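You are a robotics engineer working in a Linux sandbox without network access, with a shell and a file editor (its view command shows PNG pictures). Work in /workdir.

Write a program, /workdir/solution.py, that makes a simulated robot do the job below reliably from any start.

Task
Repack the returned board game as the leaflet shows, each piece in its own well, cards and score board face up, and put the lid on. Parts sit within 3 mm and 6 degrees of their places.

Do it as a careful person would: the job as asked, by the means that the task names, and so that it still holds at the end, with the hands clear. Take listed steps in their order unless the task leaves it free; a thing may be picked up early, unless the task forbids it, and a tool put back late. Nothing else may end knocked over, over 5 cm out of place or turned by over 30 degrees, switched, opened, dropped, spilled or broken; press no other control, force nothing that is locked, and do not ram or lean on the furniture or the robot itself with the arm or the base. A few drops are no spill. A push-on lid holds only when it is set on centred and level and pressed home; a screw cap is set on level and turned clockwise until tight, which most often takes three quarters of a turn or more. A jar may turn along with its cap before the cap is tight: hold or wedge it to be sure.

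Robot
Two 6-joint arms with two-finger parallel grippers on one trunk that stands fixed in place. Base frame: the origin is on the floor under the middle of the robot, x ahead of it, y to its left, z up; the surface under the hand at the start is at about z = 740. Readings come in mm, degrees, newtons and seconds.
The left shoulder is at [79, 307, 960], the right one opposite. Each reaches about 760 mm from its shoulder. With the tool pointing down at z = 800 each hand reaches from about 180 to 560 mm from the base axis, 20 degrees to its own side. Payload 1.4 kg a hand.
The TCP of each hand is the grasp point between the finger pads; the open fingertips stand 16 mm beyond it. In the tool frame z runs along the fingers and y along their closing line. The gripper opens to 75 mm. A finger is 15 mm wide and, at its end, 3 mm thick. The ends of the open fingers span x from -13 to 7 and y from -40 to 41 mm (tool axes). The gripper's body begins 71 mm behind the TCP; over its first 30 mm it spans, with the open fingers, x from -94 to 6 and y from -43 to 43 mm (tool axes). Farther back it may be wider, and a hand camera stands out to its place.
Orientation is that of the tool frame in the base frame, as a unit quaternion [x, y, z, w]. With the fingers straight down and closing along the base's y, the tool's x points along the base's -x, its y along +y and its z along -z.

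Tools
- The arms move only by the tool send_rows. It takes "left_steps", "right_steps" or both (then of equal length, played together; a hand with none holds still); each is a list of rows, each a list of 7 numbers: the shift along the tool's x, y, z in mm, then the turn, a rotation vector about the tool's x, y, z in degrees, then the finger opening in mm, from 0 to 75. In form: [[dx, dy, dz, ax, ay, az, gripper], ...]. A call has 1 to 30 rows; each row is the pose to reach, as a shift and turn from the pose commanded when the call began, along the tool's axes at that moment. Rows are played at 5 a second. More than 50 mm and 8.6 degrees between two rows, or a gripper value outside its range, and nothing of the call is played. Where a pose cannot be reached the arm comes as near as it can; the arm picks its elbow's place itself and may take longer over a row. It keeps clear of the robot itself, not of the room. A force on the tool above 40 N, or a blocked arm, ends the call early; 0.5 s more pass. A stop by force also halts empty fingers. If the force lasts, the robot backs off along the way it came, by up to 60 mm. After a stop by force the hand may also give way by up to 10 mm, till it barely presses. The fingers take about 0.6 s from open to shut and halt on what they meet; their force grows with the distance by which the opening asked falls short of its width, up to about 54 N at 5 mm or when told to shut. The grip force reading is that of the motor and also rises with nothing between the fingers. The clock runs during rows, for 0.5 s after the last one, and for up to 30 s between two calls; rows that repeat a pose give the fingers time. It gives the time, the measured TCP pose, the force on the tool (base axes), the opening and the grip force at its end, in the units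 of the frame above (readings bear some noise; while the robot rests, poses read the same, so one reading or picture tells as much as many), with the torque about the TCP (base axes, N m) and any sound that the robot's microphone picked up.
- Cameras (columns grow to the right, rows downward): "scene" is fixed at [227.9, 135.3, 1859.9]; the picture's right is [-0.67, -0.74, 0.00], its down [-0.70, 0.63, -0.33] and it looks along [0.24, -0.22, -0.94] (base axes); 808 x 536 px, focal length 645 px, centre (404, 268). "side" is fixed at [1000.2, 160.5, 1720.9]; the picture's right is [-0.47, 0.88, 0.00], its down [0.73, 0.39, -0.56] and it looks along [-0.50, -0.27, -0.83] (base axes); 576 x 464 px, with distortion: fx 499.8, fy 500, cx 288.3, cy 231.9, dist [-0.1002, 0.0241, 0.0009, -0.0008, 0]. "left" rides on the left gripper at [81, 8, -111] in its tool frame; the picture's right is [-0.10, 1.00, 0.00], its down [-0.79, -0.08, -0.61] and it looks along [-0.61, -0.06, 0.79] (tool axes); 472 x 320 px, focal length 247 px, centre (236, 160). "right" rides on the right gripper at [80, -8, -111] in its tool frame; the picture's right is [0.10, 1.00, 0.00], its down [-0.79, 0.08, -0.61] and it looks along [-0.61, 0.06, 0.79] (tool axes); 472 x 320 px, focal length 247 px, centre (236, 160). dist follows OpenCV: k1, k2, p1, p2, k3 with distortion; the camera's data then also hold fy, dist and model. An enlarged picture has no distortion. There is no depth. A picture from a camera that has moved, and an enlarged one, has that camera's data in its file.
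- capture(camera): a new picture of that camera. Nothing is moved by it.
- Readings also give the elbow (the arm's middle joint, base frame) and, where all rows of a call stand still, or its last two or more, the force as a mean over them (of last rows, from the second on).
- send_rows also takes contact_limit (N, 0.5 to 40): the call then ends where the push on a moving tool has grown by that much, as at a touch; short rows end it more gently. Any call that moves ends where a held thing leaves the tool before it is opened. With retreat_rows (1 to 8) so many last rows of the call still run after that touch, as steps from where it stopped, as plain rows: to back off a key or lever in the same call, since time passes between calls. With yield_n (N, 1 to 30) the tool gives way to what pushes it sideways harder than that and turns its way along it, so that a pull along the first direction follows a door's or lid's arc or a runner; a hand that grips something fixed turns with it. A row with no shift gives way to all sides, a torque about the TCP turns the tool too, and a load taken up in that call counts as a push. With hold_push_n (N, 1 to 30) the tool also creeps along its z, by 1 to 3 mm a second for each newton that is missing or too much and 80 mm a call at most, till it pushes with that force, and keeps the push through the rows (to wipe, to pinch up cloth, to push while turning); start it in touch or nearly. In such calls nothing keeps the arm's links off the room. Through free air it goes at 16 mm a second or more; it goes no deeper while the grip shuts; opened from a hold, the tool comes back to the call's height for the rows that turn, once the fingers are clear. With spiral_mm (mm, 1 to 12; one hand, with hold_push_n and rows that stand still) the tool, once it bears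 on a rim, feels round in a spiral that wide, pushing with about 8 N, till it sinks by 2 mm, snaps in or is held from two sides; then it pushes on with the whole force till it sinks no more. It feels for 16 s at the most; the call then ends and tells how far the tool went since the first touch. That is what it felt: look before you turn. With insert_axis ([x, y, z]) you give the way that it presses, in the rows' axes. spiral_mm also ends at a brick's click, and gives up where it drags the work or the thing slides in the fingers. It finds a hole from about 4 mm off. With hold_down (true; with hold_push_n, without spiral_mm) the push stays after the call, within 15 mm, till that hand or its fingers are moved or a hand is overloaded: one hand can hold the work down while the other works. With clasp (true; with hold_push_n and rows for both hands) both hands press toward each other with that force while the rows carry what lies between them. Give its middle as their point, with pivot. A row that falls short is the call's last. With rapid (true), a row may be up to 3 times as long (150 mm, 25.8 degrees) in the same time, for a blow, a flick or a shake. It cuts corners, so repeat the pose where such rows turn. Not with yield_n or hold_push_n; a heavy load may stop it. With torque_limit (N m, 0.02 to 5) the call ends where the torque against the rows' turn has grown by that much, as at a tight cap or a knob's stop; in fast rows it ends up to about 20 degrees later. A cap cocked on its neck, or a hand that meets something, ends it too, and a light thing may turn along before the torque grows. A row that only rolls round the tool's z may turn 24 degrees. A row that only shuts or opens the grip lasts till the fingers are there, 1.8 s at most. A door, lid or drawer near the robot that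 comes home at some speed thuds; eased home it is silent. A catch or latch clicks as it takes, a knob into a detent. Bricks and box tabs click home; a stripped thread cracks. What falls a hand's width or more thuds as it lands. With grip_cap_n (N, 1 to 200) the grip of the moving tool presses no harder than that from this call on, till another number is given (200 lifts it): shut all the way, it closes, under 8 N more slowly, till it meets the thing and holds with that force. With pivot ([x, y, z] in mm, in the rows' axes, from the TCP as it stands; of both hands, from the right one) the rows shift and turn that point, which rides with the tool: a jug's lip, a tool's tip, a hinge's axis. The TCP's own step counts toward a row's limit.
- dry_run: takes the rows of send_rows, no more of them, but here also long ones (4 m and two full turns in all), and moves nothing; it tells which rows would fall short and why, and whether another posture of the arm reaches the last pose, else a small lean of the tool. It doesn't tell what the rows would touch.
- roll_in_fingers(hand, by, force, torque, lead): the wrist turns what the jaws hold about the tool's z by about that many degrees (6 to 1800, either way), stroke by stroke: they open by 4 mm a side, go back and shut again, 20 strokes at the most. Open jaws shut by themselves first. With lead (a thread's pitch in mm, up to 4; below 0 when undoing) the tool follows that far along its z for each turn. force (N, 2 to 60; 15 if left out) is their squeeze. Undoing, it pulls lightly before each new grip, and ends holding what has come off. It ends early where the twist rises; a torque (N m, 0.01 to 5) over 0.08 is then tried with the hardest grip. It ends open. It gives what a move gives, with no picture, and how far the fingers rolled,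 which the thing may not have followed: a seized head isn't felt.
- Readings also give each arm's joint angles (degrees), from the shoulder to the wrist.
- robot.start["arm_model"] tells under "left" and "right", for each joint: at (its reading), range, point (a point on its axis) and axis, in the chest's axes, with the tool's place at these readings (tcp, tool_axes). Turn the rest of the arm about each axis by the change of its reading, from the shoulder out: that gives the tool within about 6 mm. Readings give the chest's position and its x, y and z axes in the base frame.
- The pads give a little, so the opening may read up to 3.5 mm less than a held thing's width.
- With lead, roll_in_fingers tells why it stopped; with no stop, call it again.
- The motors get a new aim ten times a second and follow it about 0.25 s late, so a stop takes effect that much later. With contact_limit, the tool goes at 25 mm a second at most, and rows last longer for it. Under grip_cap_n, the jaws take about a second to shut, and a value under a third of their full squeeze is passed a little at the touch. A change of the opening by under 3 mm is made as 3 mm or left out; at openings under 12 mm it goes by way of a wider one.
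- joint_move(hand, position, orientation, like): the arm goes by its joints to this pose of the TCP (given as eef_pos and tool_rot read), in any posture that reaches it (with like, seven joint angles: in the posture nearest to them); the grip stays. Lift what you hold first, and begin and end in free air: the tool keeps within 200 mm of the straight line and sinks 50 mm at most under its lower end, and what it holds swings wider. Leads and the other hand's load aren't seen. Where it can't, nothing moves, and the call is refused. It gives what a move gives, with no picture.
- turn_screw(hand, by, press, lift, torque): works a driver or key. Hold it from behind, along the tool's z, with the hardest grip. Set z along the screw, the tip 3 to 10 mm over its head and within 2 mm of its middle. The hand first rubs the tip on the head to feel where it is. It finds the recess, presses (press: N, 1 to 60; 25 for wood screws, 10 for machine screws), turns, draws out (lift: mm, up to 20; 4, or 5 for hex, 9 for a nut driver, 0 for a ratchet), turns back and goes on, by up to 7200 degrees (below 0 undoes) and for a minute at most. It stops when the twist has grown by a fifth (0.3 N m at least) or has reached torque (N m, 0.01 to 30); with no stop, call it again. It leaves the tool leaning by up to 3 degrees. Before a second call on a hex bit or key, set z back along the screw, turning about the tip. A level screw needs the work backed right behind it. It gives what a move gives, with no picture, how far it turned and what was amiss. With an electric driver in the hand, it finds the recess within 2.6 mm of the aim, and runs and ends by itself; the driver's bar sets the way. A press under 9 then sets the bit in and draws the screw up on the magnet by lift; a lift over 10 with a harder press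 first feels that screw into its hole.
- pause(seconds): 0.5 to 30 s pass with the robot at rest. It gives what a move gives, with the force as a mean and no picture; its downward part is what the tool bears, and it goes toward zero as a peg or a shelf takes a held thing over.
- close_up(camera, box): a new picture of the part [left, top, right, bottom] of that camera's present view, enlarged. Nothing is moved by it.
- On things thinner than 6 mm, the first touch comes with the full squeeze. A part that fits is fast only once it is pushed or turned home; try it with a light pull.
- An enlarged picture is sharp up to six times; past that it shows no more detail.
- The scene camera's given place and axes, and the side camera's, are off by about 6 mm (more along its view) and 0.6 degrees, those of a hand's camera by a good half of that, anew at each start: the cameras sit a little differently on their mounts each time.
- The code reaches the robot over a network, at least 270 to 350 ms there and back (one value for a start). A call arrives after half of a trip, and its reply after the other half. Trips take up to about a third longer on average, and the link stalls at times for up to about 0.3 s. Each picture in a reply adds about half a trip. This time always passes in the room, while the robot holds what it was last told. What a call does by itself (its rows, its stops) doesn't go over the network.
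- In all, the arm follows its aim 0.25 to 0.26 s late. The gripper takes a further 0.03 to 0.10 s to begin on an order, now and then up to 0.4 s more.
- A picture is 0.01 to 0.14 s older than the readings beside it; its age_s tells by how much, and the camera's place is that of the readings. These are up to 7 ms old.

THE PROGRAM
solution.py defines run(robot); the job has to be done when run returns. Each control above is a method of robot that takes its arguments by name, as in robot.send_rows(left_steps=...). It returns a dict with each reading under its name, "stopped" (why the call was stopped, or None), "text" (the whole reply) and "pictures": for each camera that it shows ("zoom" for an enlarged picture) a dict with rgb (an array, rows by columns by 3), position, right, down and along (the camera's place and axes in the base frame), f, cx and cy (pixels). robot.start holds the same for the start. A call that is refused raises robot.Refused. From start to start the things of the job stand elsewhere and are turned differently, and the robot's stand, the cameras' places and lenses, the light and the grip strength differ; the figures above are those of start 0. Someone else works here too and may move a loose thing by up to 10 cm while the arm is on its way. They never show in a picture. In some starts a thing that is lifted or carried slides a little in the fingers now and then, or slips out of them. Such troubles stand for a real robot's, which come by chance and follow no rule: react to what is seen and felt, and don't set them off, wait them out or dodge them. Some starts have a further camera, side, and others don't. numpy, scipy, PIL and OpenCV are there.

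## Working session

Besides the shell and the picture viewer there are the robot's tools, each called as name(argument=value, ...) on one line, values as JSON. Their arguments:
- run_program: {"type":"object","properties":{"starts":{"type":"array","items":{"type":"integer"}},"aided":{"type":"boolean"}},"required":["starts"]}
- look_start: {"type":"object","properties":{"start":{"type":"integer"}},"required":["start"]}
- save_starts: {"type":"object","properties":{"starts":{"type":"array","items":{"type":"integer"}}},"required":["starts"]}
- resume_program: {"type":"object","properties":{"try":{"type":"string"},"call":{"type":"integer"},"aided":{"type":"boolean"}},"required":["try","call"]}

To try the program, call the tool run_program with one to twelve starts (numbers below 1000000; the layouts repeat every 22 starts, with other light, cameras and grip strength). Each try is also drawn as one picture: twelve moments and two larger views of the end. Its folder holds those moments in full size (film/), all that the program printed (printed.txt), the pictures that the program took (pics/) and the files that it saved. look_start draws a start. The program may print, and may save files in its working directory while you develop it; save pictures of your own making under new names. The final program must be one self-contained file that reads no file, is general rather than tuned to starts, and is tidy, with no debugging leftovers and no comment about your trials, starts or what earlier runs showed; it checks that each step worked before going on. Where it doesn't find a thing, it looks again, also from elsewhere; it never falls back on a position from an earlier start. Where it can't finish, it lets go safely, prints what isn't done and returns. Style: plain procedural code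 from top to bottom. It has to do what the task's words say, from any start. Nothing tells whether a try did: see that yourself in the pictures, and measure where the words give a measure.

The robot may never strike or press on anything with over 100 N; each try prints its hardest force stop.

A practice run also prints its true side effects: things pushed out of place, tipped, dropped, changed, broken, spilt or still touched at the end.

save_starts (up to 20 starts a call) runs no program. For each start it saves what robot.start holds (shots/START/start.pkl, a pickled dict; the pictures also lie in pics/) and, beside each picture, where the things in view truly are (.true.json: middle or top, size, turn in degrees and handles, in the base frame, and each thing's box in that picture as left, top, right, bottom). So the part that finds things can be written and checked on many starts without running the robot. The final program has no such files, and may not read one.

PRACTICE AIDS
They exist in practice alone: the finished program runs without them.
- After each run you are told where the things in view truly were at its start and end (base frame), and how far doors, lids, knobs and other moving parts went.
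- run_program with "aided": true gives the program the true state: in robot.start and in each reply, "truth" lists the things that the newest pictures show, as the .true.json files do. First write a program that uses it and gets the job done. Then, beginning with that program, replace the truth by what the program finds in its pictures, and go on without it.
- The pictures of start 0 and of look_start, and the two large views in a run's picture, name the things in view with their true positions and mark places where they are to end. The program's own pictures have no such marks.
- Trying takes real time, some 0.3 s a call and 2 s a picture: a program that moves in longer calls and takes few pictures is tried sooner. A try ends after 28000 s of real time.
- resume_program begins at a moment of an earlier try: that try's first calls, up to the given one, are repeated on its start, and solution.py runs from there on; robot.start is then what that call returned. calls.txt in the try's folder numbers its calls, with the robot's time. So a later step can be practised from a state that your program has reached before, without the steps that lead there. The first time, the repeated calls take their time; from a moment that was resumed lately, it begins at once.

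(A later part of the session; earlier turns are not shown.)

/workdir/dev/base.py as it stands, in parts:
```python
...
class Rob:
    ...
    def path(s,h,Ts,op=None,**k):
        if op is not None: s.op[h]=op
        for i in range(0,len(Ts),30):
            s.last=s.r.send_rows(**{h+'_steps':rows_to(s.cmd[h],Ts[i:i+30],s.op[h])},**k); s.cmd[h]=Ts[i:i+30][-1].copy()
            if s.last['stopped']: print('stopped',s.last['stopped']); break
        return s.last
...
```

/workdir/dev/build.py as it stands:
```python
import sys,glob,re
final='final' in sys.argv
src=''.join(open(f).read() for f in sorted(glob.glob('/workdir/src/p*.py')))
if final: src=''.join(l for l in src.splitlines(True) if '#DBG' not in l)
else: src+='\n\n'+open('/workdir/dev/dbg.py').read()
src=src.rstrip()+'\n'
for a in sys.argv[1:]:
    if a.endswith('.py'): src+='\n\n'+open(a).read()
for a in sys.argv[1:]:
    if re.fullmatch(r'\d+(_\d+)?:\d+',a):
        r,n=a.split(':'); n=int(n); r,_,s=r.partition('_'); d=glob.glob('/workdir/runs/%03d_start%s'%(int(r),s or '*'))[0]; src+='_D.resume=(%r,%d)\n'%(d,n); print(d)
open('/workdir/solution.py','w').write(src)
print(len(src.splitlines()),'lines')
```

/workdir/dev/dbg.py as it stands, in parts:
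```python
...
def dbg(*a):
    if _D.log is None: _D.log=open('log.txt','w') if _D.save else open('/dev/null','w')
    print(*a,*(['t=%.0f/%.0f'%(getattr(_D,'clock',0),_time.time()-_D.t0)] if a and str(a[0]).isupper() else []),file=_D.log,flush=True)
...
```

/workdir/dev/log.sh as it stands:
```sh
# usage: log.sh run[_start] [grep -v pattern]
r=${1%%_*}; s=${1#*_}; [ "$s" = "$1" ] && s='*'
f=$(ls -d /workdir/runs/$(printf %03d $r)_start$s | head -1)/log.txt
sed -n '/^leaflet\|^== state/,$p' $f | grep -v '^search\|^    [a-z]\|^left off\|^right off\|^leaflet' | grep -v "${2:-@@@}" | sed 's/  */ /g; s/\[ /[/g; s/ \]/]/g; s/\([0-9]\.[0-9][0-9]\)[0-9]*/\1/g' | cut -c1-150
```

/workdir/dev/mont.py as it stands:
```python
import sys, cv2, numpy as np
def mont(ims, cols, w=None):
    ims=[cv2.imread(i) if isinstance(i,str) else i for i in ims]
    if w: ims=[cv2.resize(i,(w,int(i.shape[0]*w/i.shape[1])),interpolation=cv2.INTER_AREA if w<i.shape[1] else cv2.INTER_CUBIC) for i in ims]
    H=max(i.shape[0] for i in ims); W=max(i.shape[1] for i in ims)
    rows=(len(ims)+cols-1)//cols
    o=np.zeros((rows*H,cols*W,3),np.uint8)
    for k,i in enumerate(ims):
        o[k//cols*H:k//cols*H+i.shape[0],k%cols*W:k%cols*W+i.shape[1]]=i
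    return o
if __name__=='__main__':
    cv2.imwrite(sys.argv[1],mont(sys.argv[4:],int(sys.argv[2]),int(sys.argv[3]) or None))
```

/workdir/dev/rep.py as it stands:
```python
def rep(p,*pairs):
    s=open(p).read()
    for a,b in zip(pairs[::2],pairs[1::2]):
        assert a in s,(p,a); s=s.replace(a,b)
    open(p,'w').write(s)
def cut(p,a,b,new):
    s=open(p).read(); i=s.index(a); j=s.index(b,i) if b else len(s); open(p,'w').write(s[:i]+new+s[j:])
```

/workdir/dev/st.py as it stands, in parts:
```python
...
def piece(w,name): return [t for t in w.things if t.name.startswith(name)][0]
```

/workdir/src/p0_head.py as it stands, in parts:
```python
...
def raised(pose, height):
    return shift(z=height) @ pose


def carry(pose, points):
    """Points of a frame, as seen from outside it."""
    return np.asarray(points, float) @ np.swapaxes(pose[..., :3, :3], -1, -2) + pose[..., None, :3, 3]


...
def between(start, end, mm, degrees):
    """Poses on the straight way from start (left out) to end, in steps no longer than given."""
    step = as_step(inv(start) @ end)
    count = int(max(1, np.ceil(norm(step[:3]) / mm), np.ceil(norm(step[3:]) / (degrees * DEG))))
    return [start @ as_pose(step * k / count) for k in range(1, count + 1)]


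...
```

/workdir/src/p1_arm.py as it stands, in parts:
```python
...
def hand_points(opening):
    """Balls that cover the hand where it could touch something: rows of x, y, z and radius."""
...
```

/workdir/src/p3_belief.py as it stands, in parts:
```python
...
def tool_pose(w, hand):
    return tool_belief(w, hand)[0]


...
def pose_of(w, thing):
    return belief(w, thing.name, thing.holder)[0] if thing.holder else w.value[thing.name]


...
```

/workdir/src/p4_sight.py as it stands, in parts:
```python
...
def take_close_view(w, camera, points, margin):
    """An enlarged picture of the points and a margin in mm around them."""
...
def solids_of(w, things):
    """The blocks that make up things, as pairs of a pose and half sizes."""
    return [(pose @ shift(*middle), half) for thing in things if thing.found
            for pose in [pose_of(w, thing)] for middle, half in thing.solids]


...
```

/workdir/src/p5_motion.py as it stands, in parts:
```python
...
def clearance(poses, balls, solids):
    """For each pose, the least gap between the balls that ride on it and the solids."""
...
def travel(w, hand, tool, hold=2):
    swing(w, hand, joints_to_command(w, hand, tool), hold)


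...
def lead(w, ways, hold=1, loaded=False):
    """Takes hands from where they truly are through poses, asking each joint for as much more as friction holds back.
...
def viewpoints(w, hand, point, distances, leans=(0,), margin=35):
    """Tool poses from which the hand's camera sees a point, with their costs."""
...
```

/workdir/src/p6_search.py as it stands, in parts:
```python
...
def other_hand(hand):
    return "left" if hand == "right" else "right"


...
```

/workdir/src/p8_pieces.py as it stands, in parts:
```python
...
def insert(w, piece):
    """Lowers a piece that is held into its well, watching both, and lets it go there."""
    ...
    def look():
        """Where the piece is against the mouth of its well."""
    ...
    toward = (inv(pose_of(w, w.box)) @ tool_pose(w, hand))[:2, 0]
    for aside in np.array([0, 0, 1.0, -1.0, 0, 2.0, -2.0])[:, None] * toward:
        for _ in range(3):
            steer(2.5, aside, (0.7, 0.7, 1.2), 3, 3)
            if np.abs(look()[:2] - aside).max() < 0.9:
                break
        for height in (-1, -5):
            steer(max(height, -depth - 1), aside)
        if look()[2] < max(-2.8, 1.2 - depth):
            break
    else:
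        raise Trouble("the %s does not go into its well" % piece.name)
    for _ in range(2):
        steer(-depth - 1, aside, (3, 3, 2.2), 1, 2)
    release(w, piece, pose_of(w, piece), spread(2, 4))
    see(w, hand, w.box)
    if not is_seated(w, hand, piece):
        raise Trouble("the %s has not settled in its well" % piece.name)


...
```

View /workdir/v/a.png

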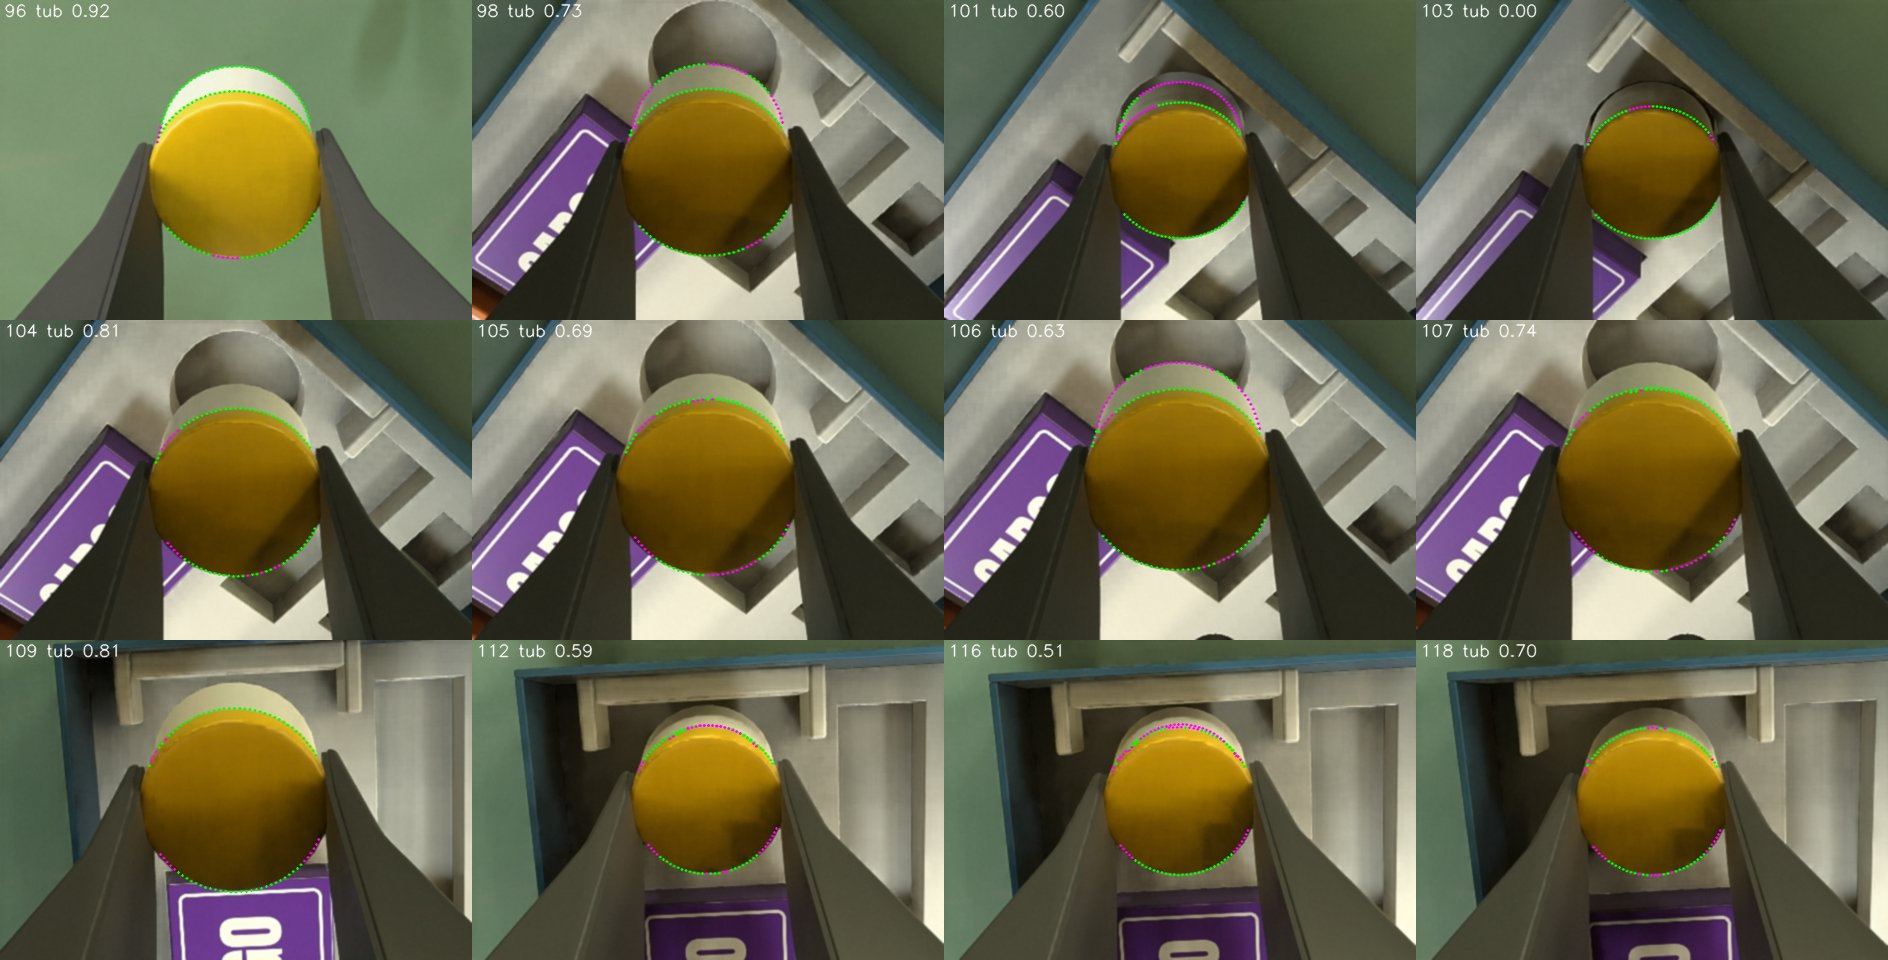

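```bash
cd /workdir; grep -H "SLID\|slipped\|thud" runs/03*/log.txt runs/02*/log.txt | cut -c1-170; echo; grep -h "slide?" runs/03[123]*/log.txt | awk '{print $2,$3}' | sort -n | head -30 | tr '\n' ';'; sh dev/log.sh 33_2 | grep -n "" | sed -n '/PACK first/,/PACK second/p' | head -70
```

```text
runs/031_start1/log.txt:SLID [  6.85  -0.3    8.72  -0.41 -40.82  -0.17] t=688/347
runs/031_start1/log.txt:SLID [ 10.92   1.69 -15.6    2.4  -17.62   2.67] t=691/350
runs/031_start1/log.txt:SLID [ -2.93  -0.82   4.11   0.08 -31.65   0.4 ] t=824/427
runs/031_start1/log.txt:SLID [-0.17  0.75 -4.58  0.69 32.47 -0.05] t=827/431
runs/031_start1/log.txt:SLID [ 0.08 -0.04 -0.29 -0.13 12.2  -0.16] t=841/439
runs/031_start1/log.txt:SLID [  0.01  -0.45   0.69   0.99 -34.33   0.32] t=860/451
runs/031_start1/log.txt:SLID [-0.67  0.36 -0.35 -1.16 32.38 -0.21] t=863/454
runs/031_start3/log.txt:SLID [-0.05 -0.01  2.45  0.03 -2.6   0.24] t=307/144
runs/031_start4/log.txt:SLID [ 0.46 -0.06 -4.92  0.    0.94  0.02] t=421/207
runs/031_start4/log.txt:SLID [-4.61  0.41  5.64  0.01 -3.51  0.29] t=481/240
runs/031_start4/log.txt:SLID [ 4.24 -0.35 -5.78 -0.03  3.39 -0.25] t=483/242
runs/031_start4/log.txt:SLID [-2.86  0.16  3.7   0.05 -2.23 -0.05] t=496/251
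runs/031_start4/log.txt:SLID [ 2.79 -0.15 -3.85  0.01  2.28  0.07] t=499/253
runs/031_start4/log.txt:SLID [-4.4   0.41  5.44 -0.   -3.24  0.28] t=521/268
runs/031_start4/log.txt:SLID [-4.21  0.41  5.26  0.15 -3.16  0.28] t=574/296
runs/031_start4/log.txt:SLID [ 10.95  -0.29 -13.16  -0.25 -41.53   1.31] t=577/299
runs/031_start4/log.txt:SLID [  5.02  -0.77 -12.7    0.64  -4.26  -0.04] t=580/301
runs/031_start4/log.txt:SLID [-4.07  0.41  5.13  0.01 -2.99  0.24] t=651/335
runs/031_start4/log.txt:SLID [ 3.72 -0.33 -5.16 -0.01  2.82 -0.17] t=653/338
runs/031_start4/log.txt:SLID [-4.13  0.42  5.51 -0.1  -3.61  0.33] t=662/345
runs/031_start4/log.txt:SLID [ 3.74 -0.38 -5.61 -0.07  3.54 -0.31] t=665/348
runs/031_start4/log.txt:SLID [-4.15  0.4   5.14  0.01 -3.19  0.33] t=679/356
runs/031_start4/log.txt:SLID [-3.25  0.3   4.18 -0.01 -2.83  0.27] t=736/386
runs/031_start4/log.txt:SLID [ 3.18 -0.25 -4.42  0.01  2.83 -0.19] t=738/388
runs/031_start4/log.txt:SLID [-3.15  0.27  4.03 -0.02 -2.82  0.22] t=750/395
runs/031_start4/log.txt:SLID [ 3.06 -0.22 -4.29  0.01  2.86 -0.11] t=752/396
runs/031_start4/log.txt:SLID [-3.08  0.23  3.91 -0.01 -2.84  0.18] t=772/408
runs/031_start4/log.txt:SLID [-3.83  0.36  4.74 -0.02 -3.14  0.35] t=828/436
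runs/031_start4/log.txt:SLID [ 3.9  -0.34 -5.37  0.02  3.41 -0.28] t=830/439
runs/031_start4/log.txt:SLID [-4.49  0.42  5.77 -0.09 -3.81  0.31] t=849/452
runs/031_start4/log.txt:SLID [ 4.04 -0.33 -4.37  0.06  1.93 -0.16] t=852/455
runs/031_start4/log.txt:SLID [-3.46  0.32  4.4  -0.03 -3.27  0.26] t=868/468
runs/032_start4/log.txt:SLID [-1.71 -0.    4.13  0.03 12.75 -0.03] t=641/300
runs/032_start4/log.txt:SLID [ 0.96 -0.33  5.69  0.09 -1.33 -0.04] t=976/466
runs/033_start10/log.txt:SLID [-0.03 -0.04  3.66 -0.16 -3.71  0.23] t=265/120
runs/033_start10/log.txt:SLID? lost
runs/033_start10/log.txt:SLID [  0.09   0.19   1.61   0.28 -11.49   0.34] t=327/148
runs/033_start10/log.txt:SLID [-0.82 -0.02  1.41  0.23 -7.68  0.21] t=330/150
runs/033_start13/log.txt:SLID [-2.95 -0.24  3.92 -0.29  2.36  0.46] t=279/124
runs/033_start13/log.txt:SLID [-0.78  0.14  5.85  1.03 20.56  0.37] t=494/221
runs/033_start13/log.txt:SLID [0.79 0.05 0.68 0.51 8.32 0.2 ] t=589/259
runs/033_start13/log.txt:SLID [-3.52 -0.1  -0.9  -0.45 -0.06  0.06] t=920/404
runs/033_start13/log.txt:SLID? lost
runs/033_start13/log.txt:SLID [ 3.68 -0.19  2.59  0.28 -0.12 -0.14] t=938/417
runs/033_start16/log.txt:SLID [-2.67  0.09  8.84 -0.41 -0.44 -0.08] t=185/85
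runs/033_start16/log.txt:SLID? lost
runs/033_start16/log.txt:SLID [-0.07 -0.01 -0.5  -0.46  4.62  0.29] t=251/116
runs/033_start2/log.txt:SLID [-0.58 -0.01  0.99  0.13 64.53  0.33] t=525/235

0.0 0.66;0.0 0.8;0.0 0.94;0.0 0.95;0.0 0.95;0.0 0.95;0.0 0.96;0.0 0.96;0.0 0.97;0.0 0.97;0.0 0.98;0.0 0.98;0.0 0.99;0.0 0.99;0.0 1.0;0.0 1.0;0.43 1.0;0.49 0.53;0.56 0.57;0.56 0.69;0.57 0.93;0.59 0.66;0.6 0.61;0.6 0.65;0.6 0.68;0.61 0.65;0.62 0.63;0.62 0.63;0.62 0.99;0.63 0.64;173:PACK first die 0.0 left 0.0 t=456/204
174: again first die [0.63, 0.59] [0.73, 0.73, 0.31]
175: fit 131 left first die f942 n151 share 0.73 step [7.28 -0.88 0.26] [-0.23 -0.23 -0.11] chi 1.5 
176: fit 132 left first die f1309 n238 share 0.91 step [0.69 -0.41 -0.22] [0.16 -0.18 -0.07] chi 1.3 
177: fit 133 left first die f1196 n237 share 0.95 step [0.26 -0.07 -0.18] [0.07 -0.14 0.08] chi 0.9 
178: grip error [-0.52 -0.19 -0.97 0.27 -0.61 -0.81]
179: width 17.2 18
180: fit 134 left first die f929 n115 share 0.99 step [-0.23 -0.29 0.87] [0.09 -0.29 0.12] chi 0.4 
181: slide? 0.99 0.99 [0.39 -0.01 -0.86 0.15 -0.26 -0.12] 0.7
182: fit 135 left first die f929 n115 share 0.99 step [-0.03 -0.12 0.55] [0.18 -0.44 0.11] chi 0.6 
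183: fit 136 left first die f926 n114 share 0.86 step [-0.03 0.35 0.36] [0.49 0.22 -0.05] chi 0.4 
184: slide? 0.89 0.86 [0.32 -0.01 -0.36 0.2 0.5 0.05] 0.5
185: fit 137 left first die f926 n114 share 0.89 step [-0.03 0.09 0.11] [-0. 0.17 -0.05] chi 0.3 
186: fit 138 left box f302 n256 share 0.95 step [-0.15 0.29 0.21] [0.05 0.06 -0.] chi 0.7 
187: fit 139 left box f247 n229 share 0.96 step [-0.34 0.08 -0.24] [0.01 0.08 0.02] chi 0.7 
188: fit 140 left first die f710 n114 share 0.82 step [-0.02 0.06 0.02] [0.29 0.09 -0.07] chi 0.4 
189: fit 141 left box f710 n75 share 0.85 step [0.32 0.33 0.39] [-0.02 -0.05 0.] chi 1.1 
190: look [-0.63 -0.01 0.69] [0.55 -0.54 1.2] [-4.6 8.1 1.2]
191: fit 142 left first die f710 n114 share 0.79 step [-0.01 0.07 0.06] [0.15 0.08 -0.03] chi 0.2 
192: fit 143 left box f710 n60 share 0.92 step [0.96 0.4 0.15] [-0.06 -0.03 0.07] chi 1.5 
193: look [-0.77 0.04 0.22] [1.44 0.25 -5.25] [1.2 -6.5 5.2]
194: fit 144 left box f291 n244 share 0.93 step [0.42 0.38 -0.16] [0. 0.04 0.12] chi 1.1 
195: fit 145 left box f1083 n68 share 1.00 step [0.06 0.06 0.02] [0. 0. -0.01] chi 0.4 
196: fit 146 left first die f1083 n169 share 0.98 step [0.29 -1.14 0.35] [0.21 -0.2 -0.61] chi 1.2 
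197:SEAT first die True 0.98 [1.14 0.26 0.34] t=498/223
198:== state 293
199:PACK second die 2.6 left 20.0 t=498/223
```

```bash
cd /workdir; sh dev/log.sh 33_2 | grep -n "" | sed -n '/PACK second/,/PACK green/p' | head -120
```

```text
199:PACK second die 2.6 left 20.0 t=498/223
200: again second die [0.73, 0.81] [1.0, 1.0, 0.43]
201: fit 147 left second die f884 n160 share 1.00 step [7.08 -5.44 -0.33] [0.06 -0.01 -0.65] chi 1.0 
202: fit 148 left second die f1261 n232 share 0.38 step [2.04 1.54 0.92] [0. -0.15 0.21] chi 1.8 REJECT
203: fit 149 left second die f1261 n232 share 1.00 step [2.64 2.61 0.89] [-0.04 -0.14 0.4] chi 1.2 
204: fit 150 left second die f1184 n223 share 0.96 step [0.03 -0.25 0.27] [-0. -0.03 0.14] chi 0.6 
205: grip error [-0.47 0.34 -1.02 0.73 1.06 -0.47]
206: width 17.4 18
207: fit 151 left second die f918 n101 share 1.00 step [-0.18 0. 0.35] [-0.47 -0.11 0.12] chi 0.6 
208: slide? 1.0 1.0 [0.05 -0.04 -0.39 0.31 -0.29 -0.24] 0.5
209: fit 152 left second die f918 n101 share 1.00 step [-0.05 -0.08 0.26] [-0.55 -0.1 0.06] chi 0.6 
210: fit 153 left second die f915 n77 share 0.99 step [0. -0.04 0.41] [22.52 0.81 -0.25] chi 2.3 
211: slide? 0.62 0.99 [-0.58 -0.01 0.99 0.13 64.53 0.33] 43.3
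212:SLID [-0.58 -0.01 0.99 0.13 64.53 0.33] t=525/235
213: fit 154 left second die f908 n76 share 0.99 step [0.13 -0.33 -0.36] [-1.15 0.07 -0.68] chi 1.0 
214: slide? 0.99 0.99 [-0.16 0.08 0.39 0.32 -1.15 0.58] 1.5
215: fit 155 left second die f908 n76 share 0.99 step [0.12 -0.11 -0.2] [-0.58 0.1 -0.59] chi 1.6 
216:TROUBLE the second die is not held so that it can go into its well t=528/236
217:== state 316
218: play left t=545 err [-0.93 0.92 2.4] F [-4.6, -3.4, 15.0] 
219: touch 9.16 8.29 [-4.6 -3.4 15.]
220: play left t=546 err [2.39 2.67 3.25] F [-3.4, -5.9, 14.8] 
221: touch 3.5 1.47 [-3.4 -5.9 14.8]
222: fit 156 left second die f734 n151 share 0.91 step [2.12 1.98 0.49] [-0.02 -0.23 0.11] chi 1.3 
223:== state 323
224:PACK second die 0.0 left 0.0 t=550/245
225: again second die [0.8, 0.8] [0.98, 0.99, 0.99]
226: fit 157 left second die f931 n153 share 0.99 step [-0.33 0.37 -0.04] [-0.11 0.04 0.45] chi 0.5 
227: fit 158 left second die f1301 n237 share 1.00 step [-0.05 -0.25 0.15] [0.01 -0.13 0.03] chi 0.8 
228: fit 159 left second die f1196 n236 share 1.00 step [0.45 0.03 0.12] [0.06 -0.18 -0.01] chi 0.9 
229: grip error [-0.44 -0. -0.68 0.21 0.52 -0.44]
230: width 17.2 18
231: fit 160 left second die f929 n114 share 0.81 step [-0.4 -0.79 1.18] [-0.09 -0.14 -0.01] chi 0.6 
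232: slide? 0.81 0.81 [0.87 -0.02 -1.18 0.17 0.01 0.01] 1.0
233: fit 161 left second die f929 n114 share 0.81 step [-0.13 -0.41 0.62] [0.15 -0.38 -0.03] chi 0.8 
234: fit 162 left second die f924 n114 share 0.98 step [-0.02 0.53 0.64] [0.45 0.12 -0.12] chi 0.4 
235: slide? 0.98 0.98 [0.5 0.01 -0.64 0.1 0.45 0.12] 0.6
236: fit 163 left second die f924 n114 share 0.98 step [-0.03 0.19 0.23] [0.16 0.11 -0.09] chi 0.4 
237: fit 164 left box f247 n227 share 0.13 step [0.63 -1.84 0.78] [-0.25 -0.15 -0.23] chi 2.1 REJECT
238: fit 165 left box f247 n206 share 0.14 step [2.89 0.37 0.32] [-0.05 -0.01 -2.44] chi 1.5 REJECT
239: again box [0.22, 0.61] [0.82, 0.82, 0.16]
240: fit 166 left box f247 n267 share 0.82 step [-33.2 -14.5 -1.1] [-0.07 0.16 -1.4] chi 2.1 
241: fit 167 left box f247 n193 share 0.92 step [-0.43 -1.72 0.79] [-0.1 -0.11 -0.35] chi 1.9 
242: fit 168 left second die f708 n114 share 0.95 step [-0.01 0.11 0.14] [0.03 -0.01 -0.06] chi 0.3 
243: fit 169 left box f708 n70 share 0.97 step [-0.11 0.08 1.03] [-0.11 0.03 -0.15] chi 2.3 
244: look [-0.03 -0.41 2.18] [0.5 1.1 1.3] [3.5 -7.7 -2.1]
245: fit 170 left second die f707 n114 share 0.94 step [0. 0.09 0.12] [0.03 -0. -0.03] chi 0.2 
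246: fit 171 left box f707 n71 share 0.94 step [0.07 -0.38 0.45] [-0.08 0.02 -0.08] chi 1.0 
247: look [0.02 -0.43 2.17] [-1.01 0.41 1.98] [4.1 -8.9 -2.]
248: fit 172 left second die f707 n114 share 0.95 step [0.01 0.08 0.09] [0.09 -0.01 0.] chi 0.2 
249: fit 173 left box f707 n71 share 0.94 step [0.2 -0.38 0.68] [-0.09 -0.01 -0.09] chi 1.3 
250: look [0.03 -0.49 2.3] [-0.39 0.48 1.42] [3.7 -10.6 -1.6]
251: fit 174 left second die f706 n114 share 0.97 step [-0. 0.05 0.06] [0.03 0. 0.] chi 0.1 
252: fit 175 left box f706 n65 share 0.95 step [-0.68 -0.13 -0.65] [0.04 0.01 -0.11] chi 1.5 
253: look [0.19 -0.47 2.29] [-0.48 0.33 -1.98] [3.7 -6.2 7.7]
254: fit 176 left second die f706 n114 share 0.95 step [-0. 0.04 0.03] [0.02 0. -0.01] chi 0.1 
255: fit 177 left box f706 n72 share 0.94 step [0.05 -0.21 0.6] [-0.05 0.02 -0.08] chi 1.3 
256: look [0.4 -0.43 2.26] [-0.2 0.45 2.36] [0.1 0.3 -3.]
257: fit 178 left second die f705 n114 share 0.97 step [0. 0.03 0.03] [0.05 0.01 0.02] chi 0.1 
258: fit 179 left box f705 n70 share 0.94 step [-0.02 -0.27 -0.43] [-0.03 0.02 -0.03] chi 0.8 
259: look [0.76 -0.32 2.3] [0.1 0.51 -1.2] [-3.2 9.6 6.6]
260: fit 180 left second die f705 n114 share 0.96 step [-0. 0.03 0.05] [0.06 0.02 0.02] chi 0.1 
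261: fit 181 left box f705 n68 share 0.96 step [-0.12 -0.15 0.67] [-0.05 0.02 -0.03] chi 1.2 
262: look [1.16 -0.2 2.3] [-1.49 0.07 0.89] [4.3 -9.6 -2.]
263: fit 182 left second die f705 n114 share 0.96 step [-0.01 0.02 0.02] [-0. 0. -0.03] chi 0.1 
264: fit 183 left box f705 n65 share 0.95 step [-0.44 0.66 -0.95] [0.15 0.07 -0.05] chi 1.6 
265: look [0.53 -0.46 2.27] [-0.66 0.43 -1.87] [3.5 -7.6 4.1]
266: fit 184 left second die f705 n114 share 0.95 step [0.01 0.01 0.02] [0.01 -0.01 0.01] chi 0.1 
267: fit 185 left box f705 n72 share 0.94 step [-0.26 -0.02 0.41] [-0. 0.04 -0.07] chi 1.0 
268: look [0.79 -0.38 2.44] [-0.04 0.38 2.62] [-3.5 9.5 1.8]
269: fit 186 left second die f705 n114 share 0.96 step [-0. 0.02 0.02] [0.03 0.01 0.02] chi 0.1 
270: fit 187 left box f705 n72 share 0.94 step [-0.14 0.22 0.19] [0.02 0.04 0.01] chi 0.6 
271: look [1.12 -0.27 2.46] [-0.12 0.32 2.66] [-3.3 10.6 0.8]
272: fit 188 left second die f705 n114 share 0.96 step [-0. 0.01 0.01] [0.01 0.01 0.] chi 0.0 
273: fit 189 left box f705 n71 share 0.94 step [-0.1 0.11 0.07] [0.01 0.04 -0.02] chi 0.5 
274: look [1.13 -0.27 2.48] [-0.07 0.33 2.61] [-1.9 6.2 1.4]
275: fit 190 left second die f705 n114 share 0.98 step [-0. 0. 0.01] [-0.01 0.01 0.] chi 0.0 
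276: fit 191 left box f705 n60 share 0.92 step [-0.62 -0.05 -0.56] [0.06 0.06 -0.05] chi 1.2 
277: look [1.33 -0.27 2.51] [-1.07 0.59 -1.38] [3. -7.3 8.9]
278: fit 192 left second die f705 n114 share 0.96 step [-0. 0.01 0.01] [0.01 0.02 0.] chi 0.1 
279: fit 193 left box f705 n72 share 0.96 step [0.08 -0.34 0.71] [-0.08 0.01 -0.01] chi 1.4 
280: look [1.49 -0.22 2.47] [-0.79 0.68 1.94] [-0.7 -1.1 -3.7]
281: fit 194 left second die f705 n114 share 0.96 step [0. 0.01 0.] [0.02 0.01 0.] chi 0.0 
282: fit 195 left box f705 n70 share 0.96 step [-0.28 0.18 -0.65] [0.06 0.04 0.] chi 1.2 
283: look [1.3 -0.34 2.52] [0.15 0.95 -0.42] [-2.4 8.2 7.9]
284: fit 196 left second die f705 n114 share 0.96 step [-0. 0.01 0.02] [-0.01 0.01 0.01] chi 0.1 
285: fit 197 left box f705 n63 share 0.94 step [-0.07 0.14 0.29] [0.02 0.03 0.01] chi 0.6 
286: look [1.65 -0.22 2.48] [-3.23 -0.1 1.76] [2.9 -11.1 -2.4]
287: fit 198 left second die f705 n114 share 0.96 step [-0. -0. 0.01] [-0.04 0.02 -0.01] chi 0.1 
288: fit 199 left box f705 n63 share 0.94 step [-0.11 -0.34 0.39] [-0.06 0.02 -0.02] chi 0.9 
289: look [1.69 -0.2 2.52] [-2.87 0.08 1.57] [3.9 -10. -3.]
290: fit 200 left second die f705 n114 share 0.97 step [0. -0.01 -0.02] [0.04 -0.01 -0.01] chi 0.1 
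291: fit 201 left box f705 n62 share 0.92 step [-0.25 0.26 -0.61] [0.09 0.01 -0.01] chi 1.1 
292: look [1.21 -0.4 2.47] [-1.01 0.75 -1.49] [3.6 -7.7 3.5]
293: fit 202 left second die f705 n114 share 1.00 step [-0. 0. 0.01] [-0.04 0.03 0.01] chi 0.1 
294: fit 203 left box f705 n67 share 0.94 step [0.15 0.07 0.31] [-0.02 0.01 0.03] chi 0.7 
295: look [1.09 -0.44 2.59] [1.76 0.49 2.48] [-2.9 9.9 1.5]
296: fit 204 left second die f705 n114 share 0.96 step [-0. -0. 0.] [-0.03 0. -0.01] chi 0.0 
297: fit 205 left box f705 n70 share 0.94 step [0.23 -0.47 -0.73] [-0.08 0.01 0.01] chi 1.5 
298: look [1.87 -0.11 2.65] [0.2 -0.12 -0.03] [-3.6 8.5 7.8]
299:TROUBLE the second die does not go into its well t=640/289
300:== state 398
301: play left t=659 err [-1.61 0.34 3.91] F [-3.2, -2.5, 18.3] 
302: touch 9.84 7.89 [-3.2 -2.5 18.3]
303: fit 206 left second die f787 n241 share 0.98 step [2.03 -0.18 0.07] [0.05 0.04 0.07] chi 1.0 
304:== state 404
305:BOX 0.0 [310. 0.] [] t=663/300
306:DRAG left 50 [-60. 74. 48.] 0.0 t=663/300
307: again box [0.72, 0.73] [0.99, 0.99, 0.99]
308: fit 207 left box f313 n461 share 0.99 step [2.28 1.02 -0.23] [0.23 -0.08 0.3] chi 1.6 
309: fit 208 left box f305 n427 share 0.91 step [-0.16 -0.47 0.04] [0.01 -0.04 -0.04] chi 0.7 
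310: again box [0.72, 0.74] [1.0, 1.0, 1.0]
311: fit 209 left box f303 n451 share 1.00 step [-0.38 0.95 -0.06] [-0.02 -0.02 -0.27] chi 0.3 
312:== state 417
313:PACK second die 0.3 left 10.0 t=687/311
314: again second die [0.8, 0.81] [0.92, 0.92, 0.92]
315: fit 210 left second die f969 n145 share 0.92 step [-0.74 -1.01 -0.16] [-0.13 0.15 0.33] chi 0.8 
316: fit 211 left second die f1345 n238 share 0.96 step [0.13 -0.46 0.25] [-0.01 -0. -0.18] chi 0.8 
317: fit 212 left second die f1234 n238 share 1.00 step [-0.51 -0.86 0.05] [-0.08 0.05 -0.07] chi 1.0 
318: grip error [-0.81 0.42 -0.44 0.97 0.17 -0.57]
```

```bash
cd /workdir; python dev/mont.py v/a.png 4 472 $(for i in 0152 0153 0166 0167 0173 0174 0175 0191 0195 0201 0205 0143; do echo runs/033_start2/dbg/$i.jpg; done); awk '$1>=345 && $1<=375' runs/033_start2/joints.txt | cut -c1-170
```

```text
345 left 2 68.09 55.346 65.815 60.675 93.006 -12.325 68.038 55.449 66.26 60.349 92.935 -12.651 4.1 -8.9 -2.0 233.55 -99.25 786.48
347 left 2 68.079 56.078 65.34 61.343 92.986 -12.32 68.084 55.873 65.4 60.843 93.031 -12.528 -3.0 7.4 0.7 234.31 -101.29 787.55
348 left 2 68.156 55.128 66.37 59.957 93.037 -12.265 68.063 55.626 66.121 60.213 92.984 -12.554 3.7 -10.6 -1.6 233.79 -100.1 786.11
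350 left 3 68.093 56.283 66.192 59.745 93.006 -12.227 68.105 55.94 66.508 59.77 92.977 -12.506 -3.3 9.9 1.8 233.13 -99.15 782.54
351 left 4 68.128 56.815 65.947 59.116 92.978 -12.422 68.209 56.205 66.188 59.88 93.078 -12.559 3.7 -6.2 7.7 232.78 -99.99 781.83
353 left 3 68.12 55.585 65.348 61.267 93.063 -12.305 68.069 56.156 65.051 61.265 92.973 -12.535 0.1 0.3 -3.0 233.58 -100.84 787.1
355 left 4 68.079 56.673 65.546 60.381 93.089 -12.251 68.045 56.282 65.708 60.636 93.022 -12.554 -2.6 8.9 2.0 232.94 -99.16 783.65
356 left 5 68.081 57.302 65.152 59.831 93.023 -12.421 68.095 56.949 64.706 61.129 93.067 -12.499 -3.2 9.6 6.6 233.64 -101.07 782.61
358 left 3 67.93 56.007 65.033 62.099 93.073 -12.719 67.992 56.295 65.283 61.355 93.12 -12.596 2.7 -7.3 -3.3 232.85 -98.48 784.59
359 left 2 67.95 56.713 64.336 62.383 93.12 -12.75 67.977 56.871 63.866 62.301 93.068 -12.522 -3.7 9.2 0.8 233.67 -100.98 787.14
360 left 2 67.895 56.071 64.884 61.423 93.066 -12.823 67.985 56.647 64.508 61.879 93.067 -12.602 4.3 -9.6 -2.0 233.03 -99.28 785.69
362 left 3 67.917 57.288 64.121 61.386 93.118 -12.391 67.94 56.999 64.203 61.577 93.075 -12.566 -3.1 9.7 1.5 233.87 -101.11 784.17
363 left 5 67.936 56.682 65.624 59.944 93.075 -12.58 68.053 56.372 65.856 60.195 93.128 -12.549 3.5 -7.6 4.1 233.04 -99.37 780.98
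365 left 3 68.074 56.248 64.515 61.848 93.139 -12.164 68.134 56.176 65.296 61.062 93.071 -12.379 -0.2 1.8 -3.3 233.02 -100.39 785.56
366 left 2 68.147 56.652 64.477 61.904 93.072 -12.332 68.136 56.353 64.78 61.555 93.119 -12.371 -3.5 9.5 1.8 233.17 -100.72 786.83
368 left 2 68.15 57.1 63.829 62.543 93.122 -12.027 68.067 56.76 64.106 62.079 93.112 -12.272 -3.3 10.6 0.8 233.55 -101.17 786.8
370 left 2 68.087 57.497 63.104 63.202 93.117 -12.001 68.002 56.927 63.801 62.413 93.008 -12.422 -1.9 6.2 1.4 233.35 -100.87 786.77
372 left 4 68.058 57.773 63.388 61.795 93.118 -11.989 68.013 57.415 63.252 62.27 93.115 -12.414 0.8 -1.4 4.0 234.18 -102.54 785.07
373 left 6 68.145 57.854 64.568 60.575 93.117 -11.968 68.121 57.339 64.193 61.722 93.209 -12.368 3.0 -7.3 8.9 233.05 -99.9 781.93
375 left 3 68.177 56.804 63.224 63.178 93.242 -11.955 68.046 57.048 63.491 62.711 93.213 -12.444 -0.7 -1.1 -3.7 233.82 -100.39 786.47
```

View /workdir/v/a.png

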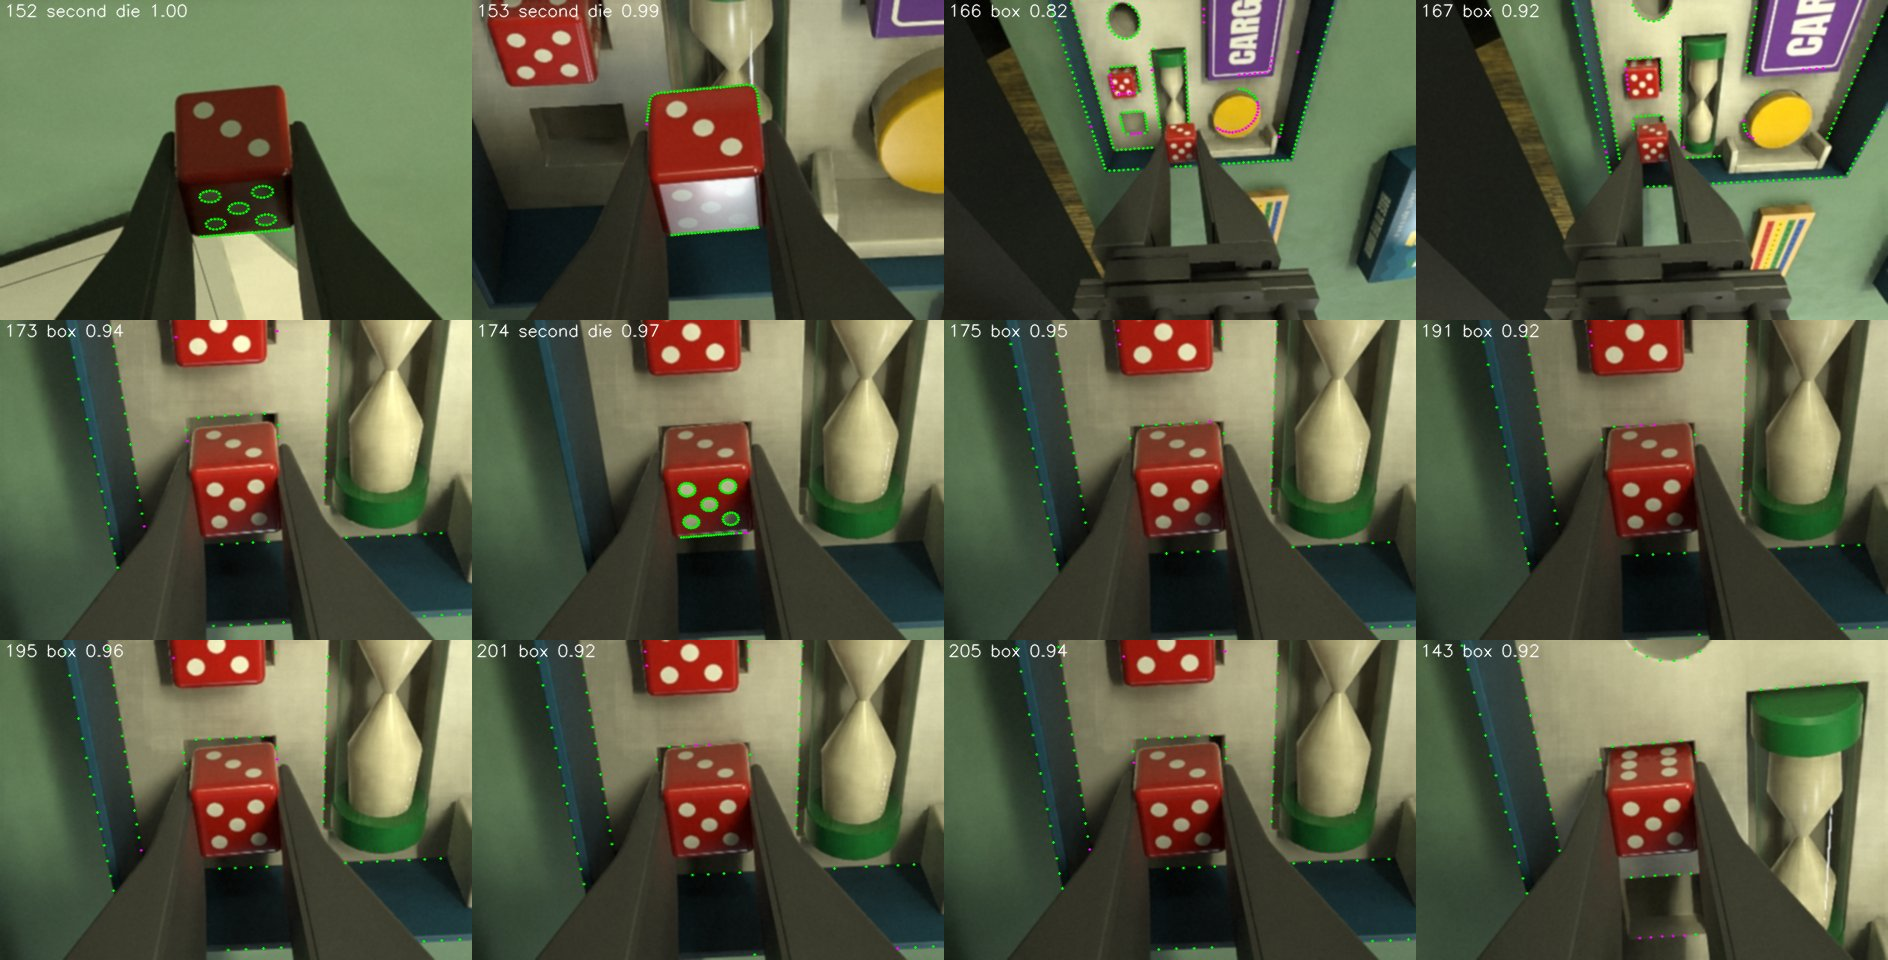

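```bash
cd /workdir; cat > dev/exp_die.py <<'E'
def dbg_blocked(w,piece):
    hand=piece.holder
    box=pose_of(w,w.box); t=inv(box)@tool_pose(w,hand)
    balls=hand_points(w.arms[hand].width)
    dbg('BLOCK',t[:3,3],t[:3,0],t[:3,2],[round(float(clearance(tool_pose(w,hand)[None],balls,[s])[0]),1) for s in solids_of(w,[w.box])])
    p=carry(box,[(100,-50,45)])[0]
    take_close_view(w,'scene',p[None],40)
    o=other_hand(hand)
    tools,cost=viewpoints(w,o,p,(250,330),margin=30)
    eyes=(tools@w.value[o])[:,:3,3]
    cost=cost+ (eyes[:,1]-p[1])/60+(eyes[:,2]-p[2])/100
    travel(w,o,tools[np.argmin(cost)],3)
    take_close_view(w,o,p[None],40)
    for k in range(3):
        s=tool_pose(w,hand); lead(w,{hand:between(s,raised(s,-5),1.5,2)},2,True)
        dbg('PUSH',(inv(box)@tool_pose(w,hand))[:3,3],w.arms[hand].force)
        take_close_view(w,o,p[None],40)
    raise SystemExit
E
python - <<'E'
import sys; sys.path.insert(0,'dev')
from rep import rep
rep('src/p8_pieces.py',"""        if look()[2] < max(-2.8, 1.2 - depth):
            break
""","""        if look()[2] < max(-2.8, 1.2 - depth):
            break
        dbg_blocked(w, piece)  #DBG
""")
E
python dev/build.py dev/exp_die.py 33_2:323
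```

```text
/workdir/runs/033_start2
2428 lines
```

resume_program(try="033_start2", call=323)

```text
start 2: the program ran to its end; ended at 604 s after 34 calls; force stops 0; side effects: game die2 is still touched; game box is still touched; picture: runs/034_start2/film.png
truly, at the start (base frame, mm): blue game box middle [590.0, -19.0, 764.0], turned 9.0 degrees; game pawn middle [365.0, -33.0, 756.0], turned -90.0 degrees; game pawn middle [364.0, 92.0, 756.0], turned -20.0 degrees; game pawn middle [487.0, 165.0, 756.0], turned -88.0 degrees; game pawn middle [548.0, 345.0, 756.0], turned -122.0 degrees; game die middle [366.0, 153.0, 749.0], turned 139.0 degrees; game die middle [601.0, 190.0, 749.0], turned -24.0 degrees; sand timer middle [640.0, 142.0, 775.0], turned 146.0 degrees; token tub middle [403.0, -158.0, 753.0], turned 50.0 degrees; card pack middle [585.0, 291.0, 749.0], turned -2.0 degrees; card pack middle [283.0, 330.0, 749.0], turned 130.0 degrees; score board middle [360.0, -309.0, 746.0], turned 92.0 degrees; picture lid middle [577.0, -255.0, 756.0], turned -77.0 degrees
truly, at the end (base frame, mm): blue game box middle [281.0, -19.0, 764.0], turned -90.0 degrees; game pawn middle [400.0, 241.0, 756.0], turned -89.0 degrees; game pawn middle [398.0, 361.0, 756.0], turned -21.0 degrees; game pawn middle [487.0, 165.0, 756.0], turned -88.0 degrees; game pawn middle [548.0, 345.0, 756.0], turned -122.0 degrees; game die middle [230.0, -66.0, 762.0], turned 0.0 degrees; game die middle [231.0, -101.0, 768.0], turned -87.0 degrees; sand timer middle [265.0, -82.0, 761.0], turned -180.0 degrees; token tub middle [312.0, -96.0, 759.0], turned 168.0 degrees; card pack middle [311.0, 45.0, 763.0], turned -90.0 degrees; card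 pack middle [312.0, -33.0, 763.0], turned 90.0 degrees; score board middle [360.0, -309.0, 746.0], turned 92.0 degrees; picture lid middle [577.0, -255.0, 756.0], turned -77.0 degrees
```

```bash
cd /workdir; grep "BLOCK\|PUSH\|look" runs/034_start2/log.txt; ls runs/034_start2/pics | tail -12; python dev/mont.py v/a.png 3 600 $(ls runs/034_start2/pics/*.png | tail -5)
```

```text
  look [-0.08 -0.4   2.49] [0.69 0.49 1.57] [ 2.5 -4.1 -2.8]
  look [-0.04 -0.34  2.48] [-0.2   0.38 -2.7 ] [ 1.5 -4.6  6.3]
BLOCK [ 81.43 -49.69  41.7 ] [-1.   -0.04 -0.01] [ 0.01  0.01 -1.  ] [3.5, 3.3, 50.0, 34.5, 34.7, 50.0, 50.0, 7.7, 50.0, 50.0, 50.0] t=588/205
PUSH [ 81.46 -50.33  40.43] [-2.   6.7 12.4] t=598/213
PUSH [ 81.14 -50.59  39.66] [ 0.7 -2.3 19.7] t=601/215
PUSH [ 80.71 -50.67  38.95] [-1.4  2.2 24.5] t=603/217
392_zoom.json
392_zoom.png
393_zoom.json
393_zoom.png
395_zoom.json
395_zoom.png
397_zoom.json
397_zoom.png
399_zoom.json
399_zoom.png
401_zoom.json
401_zoom.png
```

View /workdir/v/a.png

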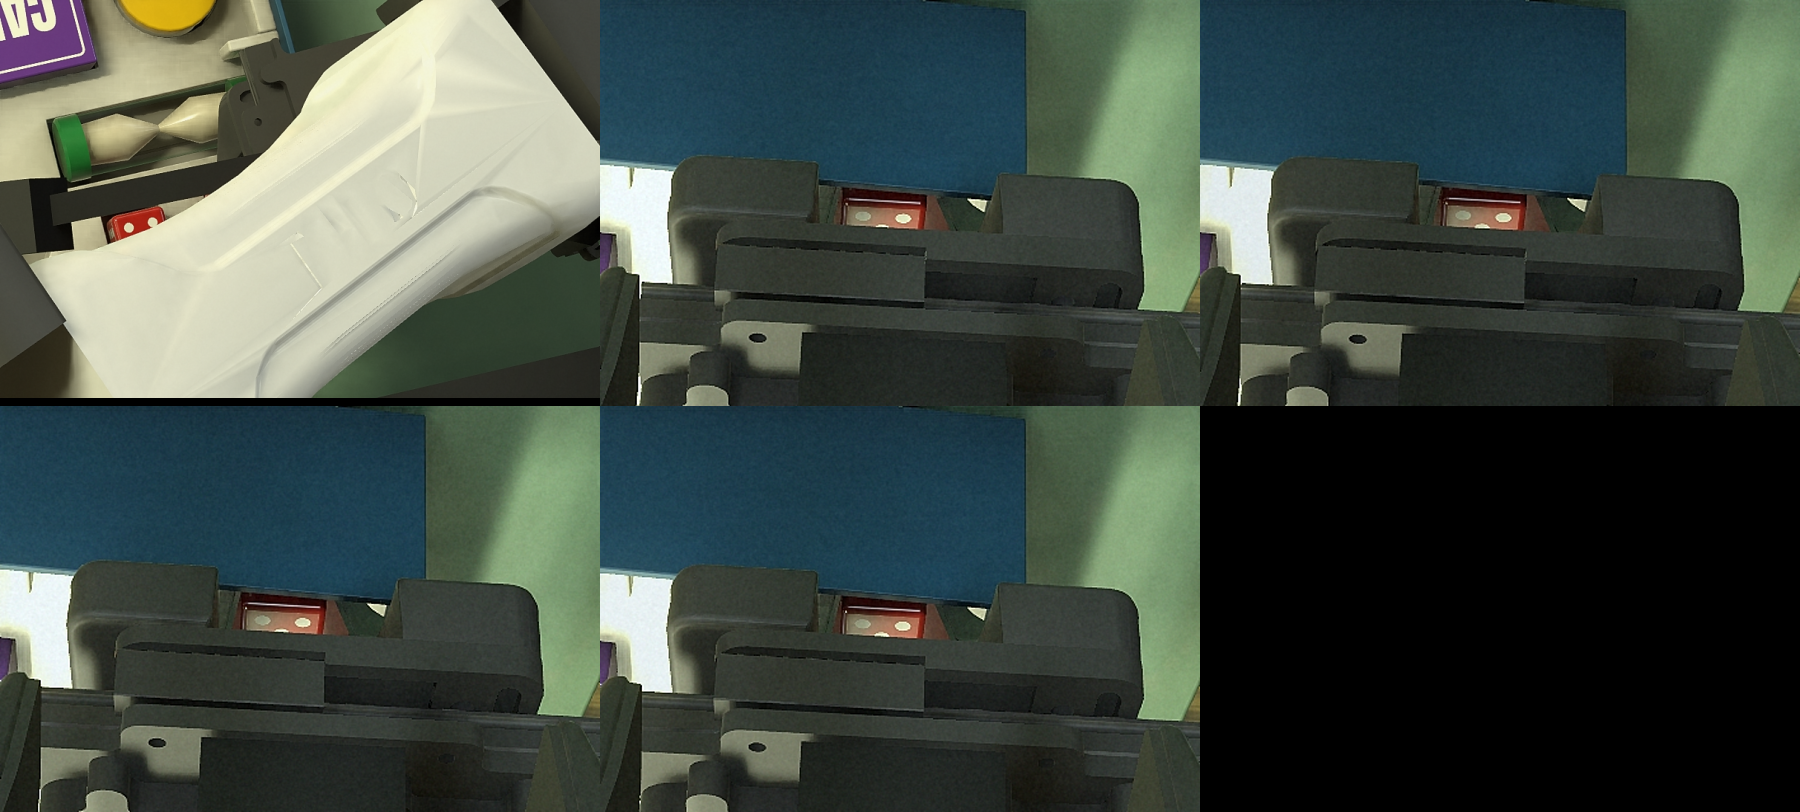

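```bash
cd /workdir; python - <<'E'
import sys; sys.path.insert(0,'dev')
from rep import rep
rep('src/p8_pieces.py',"""        dbg_blocked(w, piece)  #DBG
""","")
E
python dev/mont.py v/a.png 4 472 $(for i in 0123 0124 0126 0127 0128 0132 0134 0135 0137 0138; do echo runs/033_start10/dbg/$i.jpg; done)
```

```text
(no output)
```

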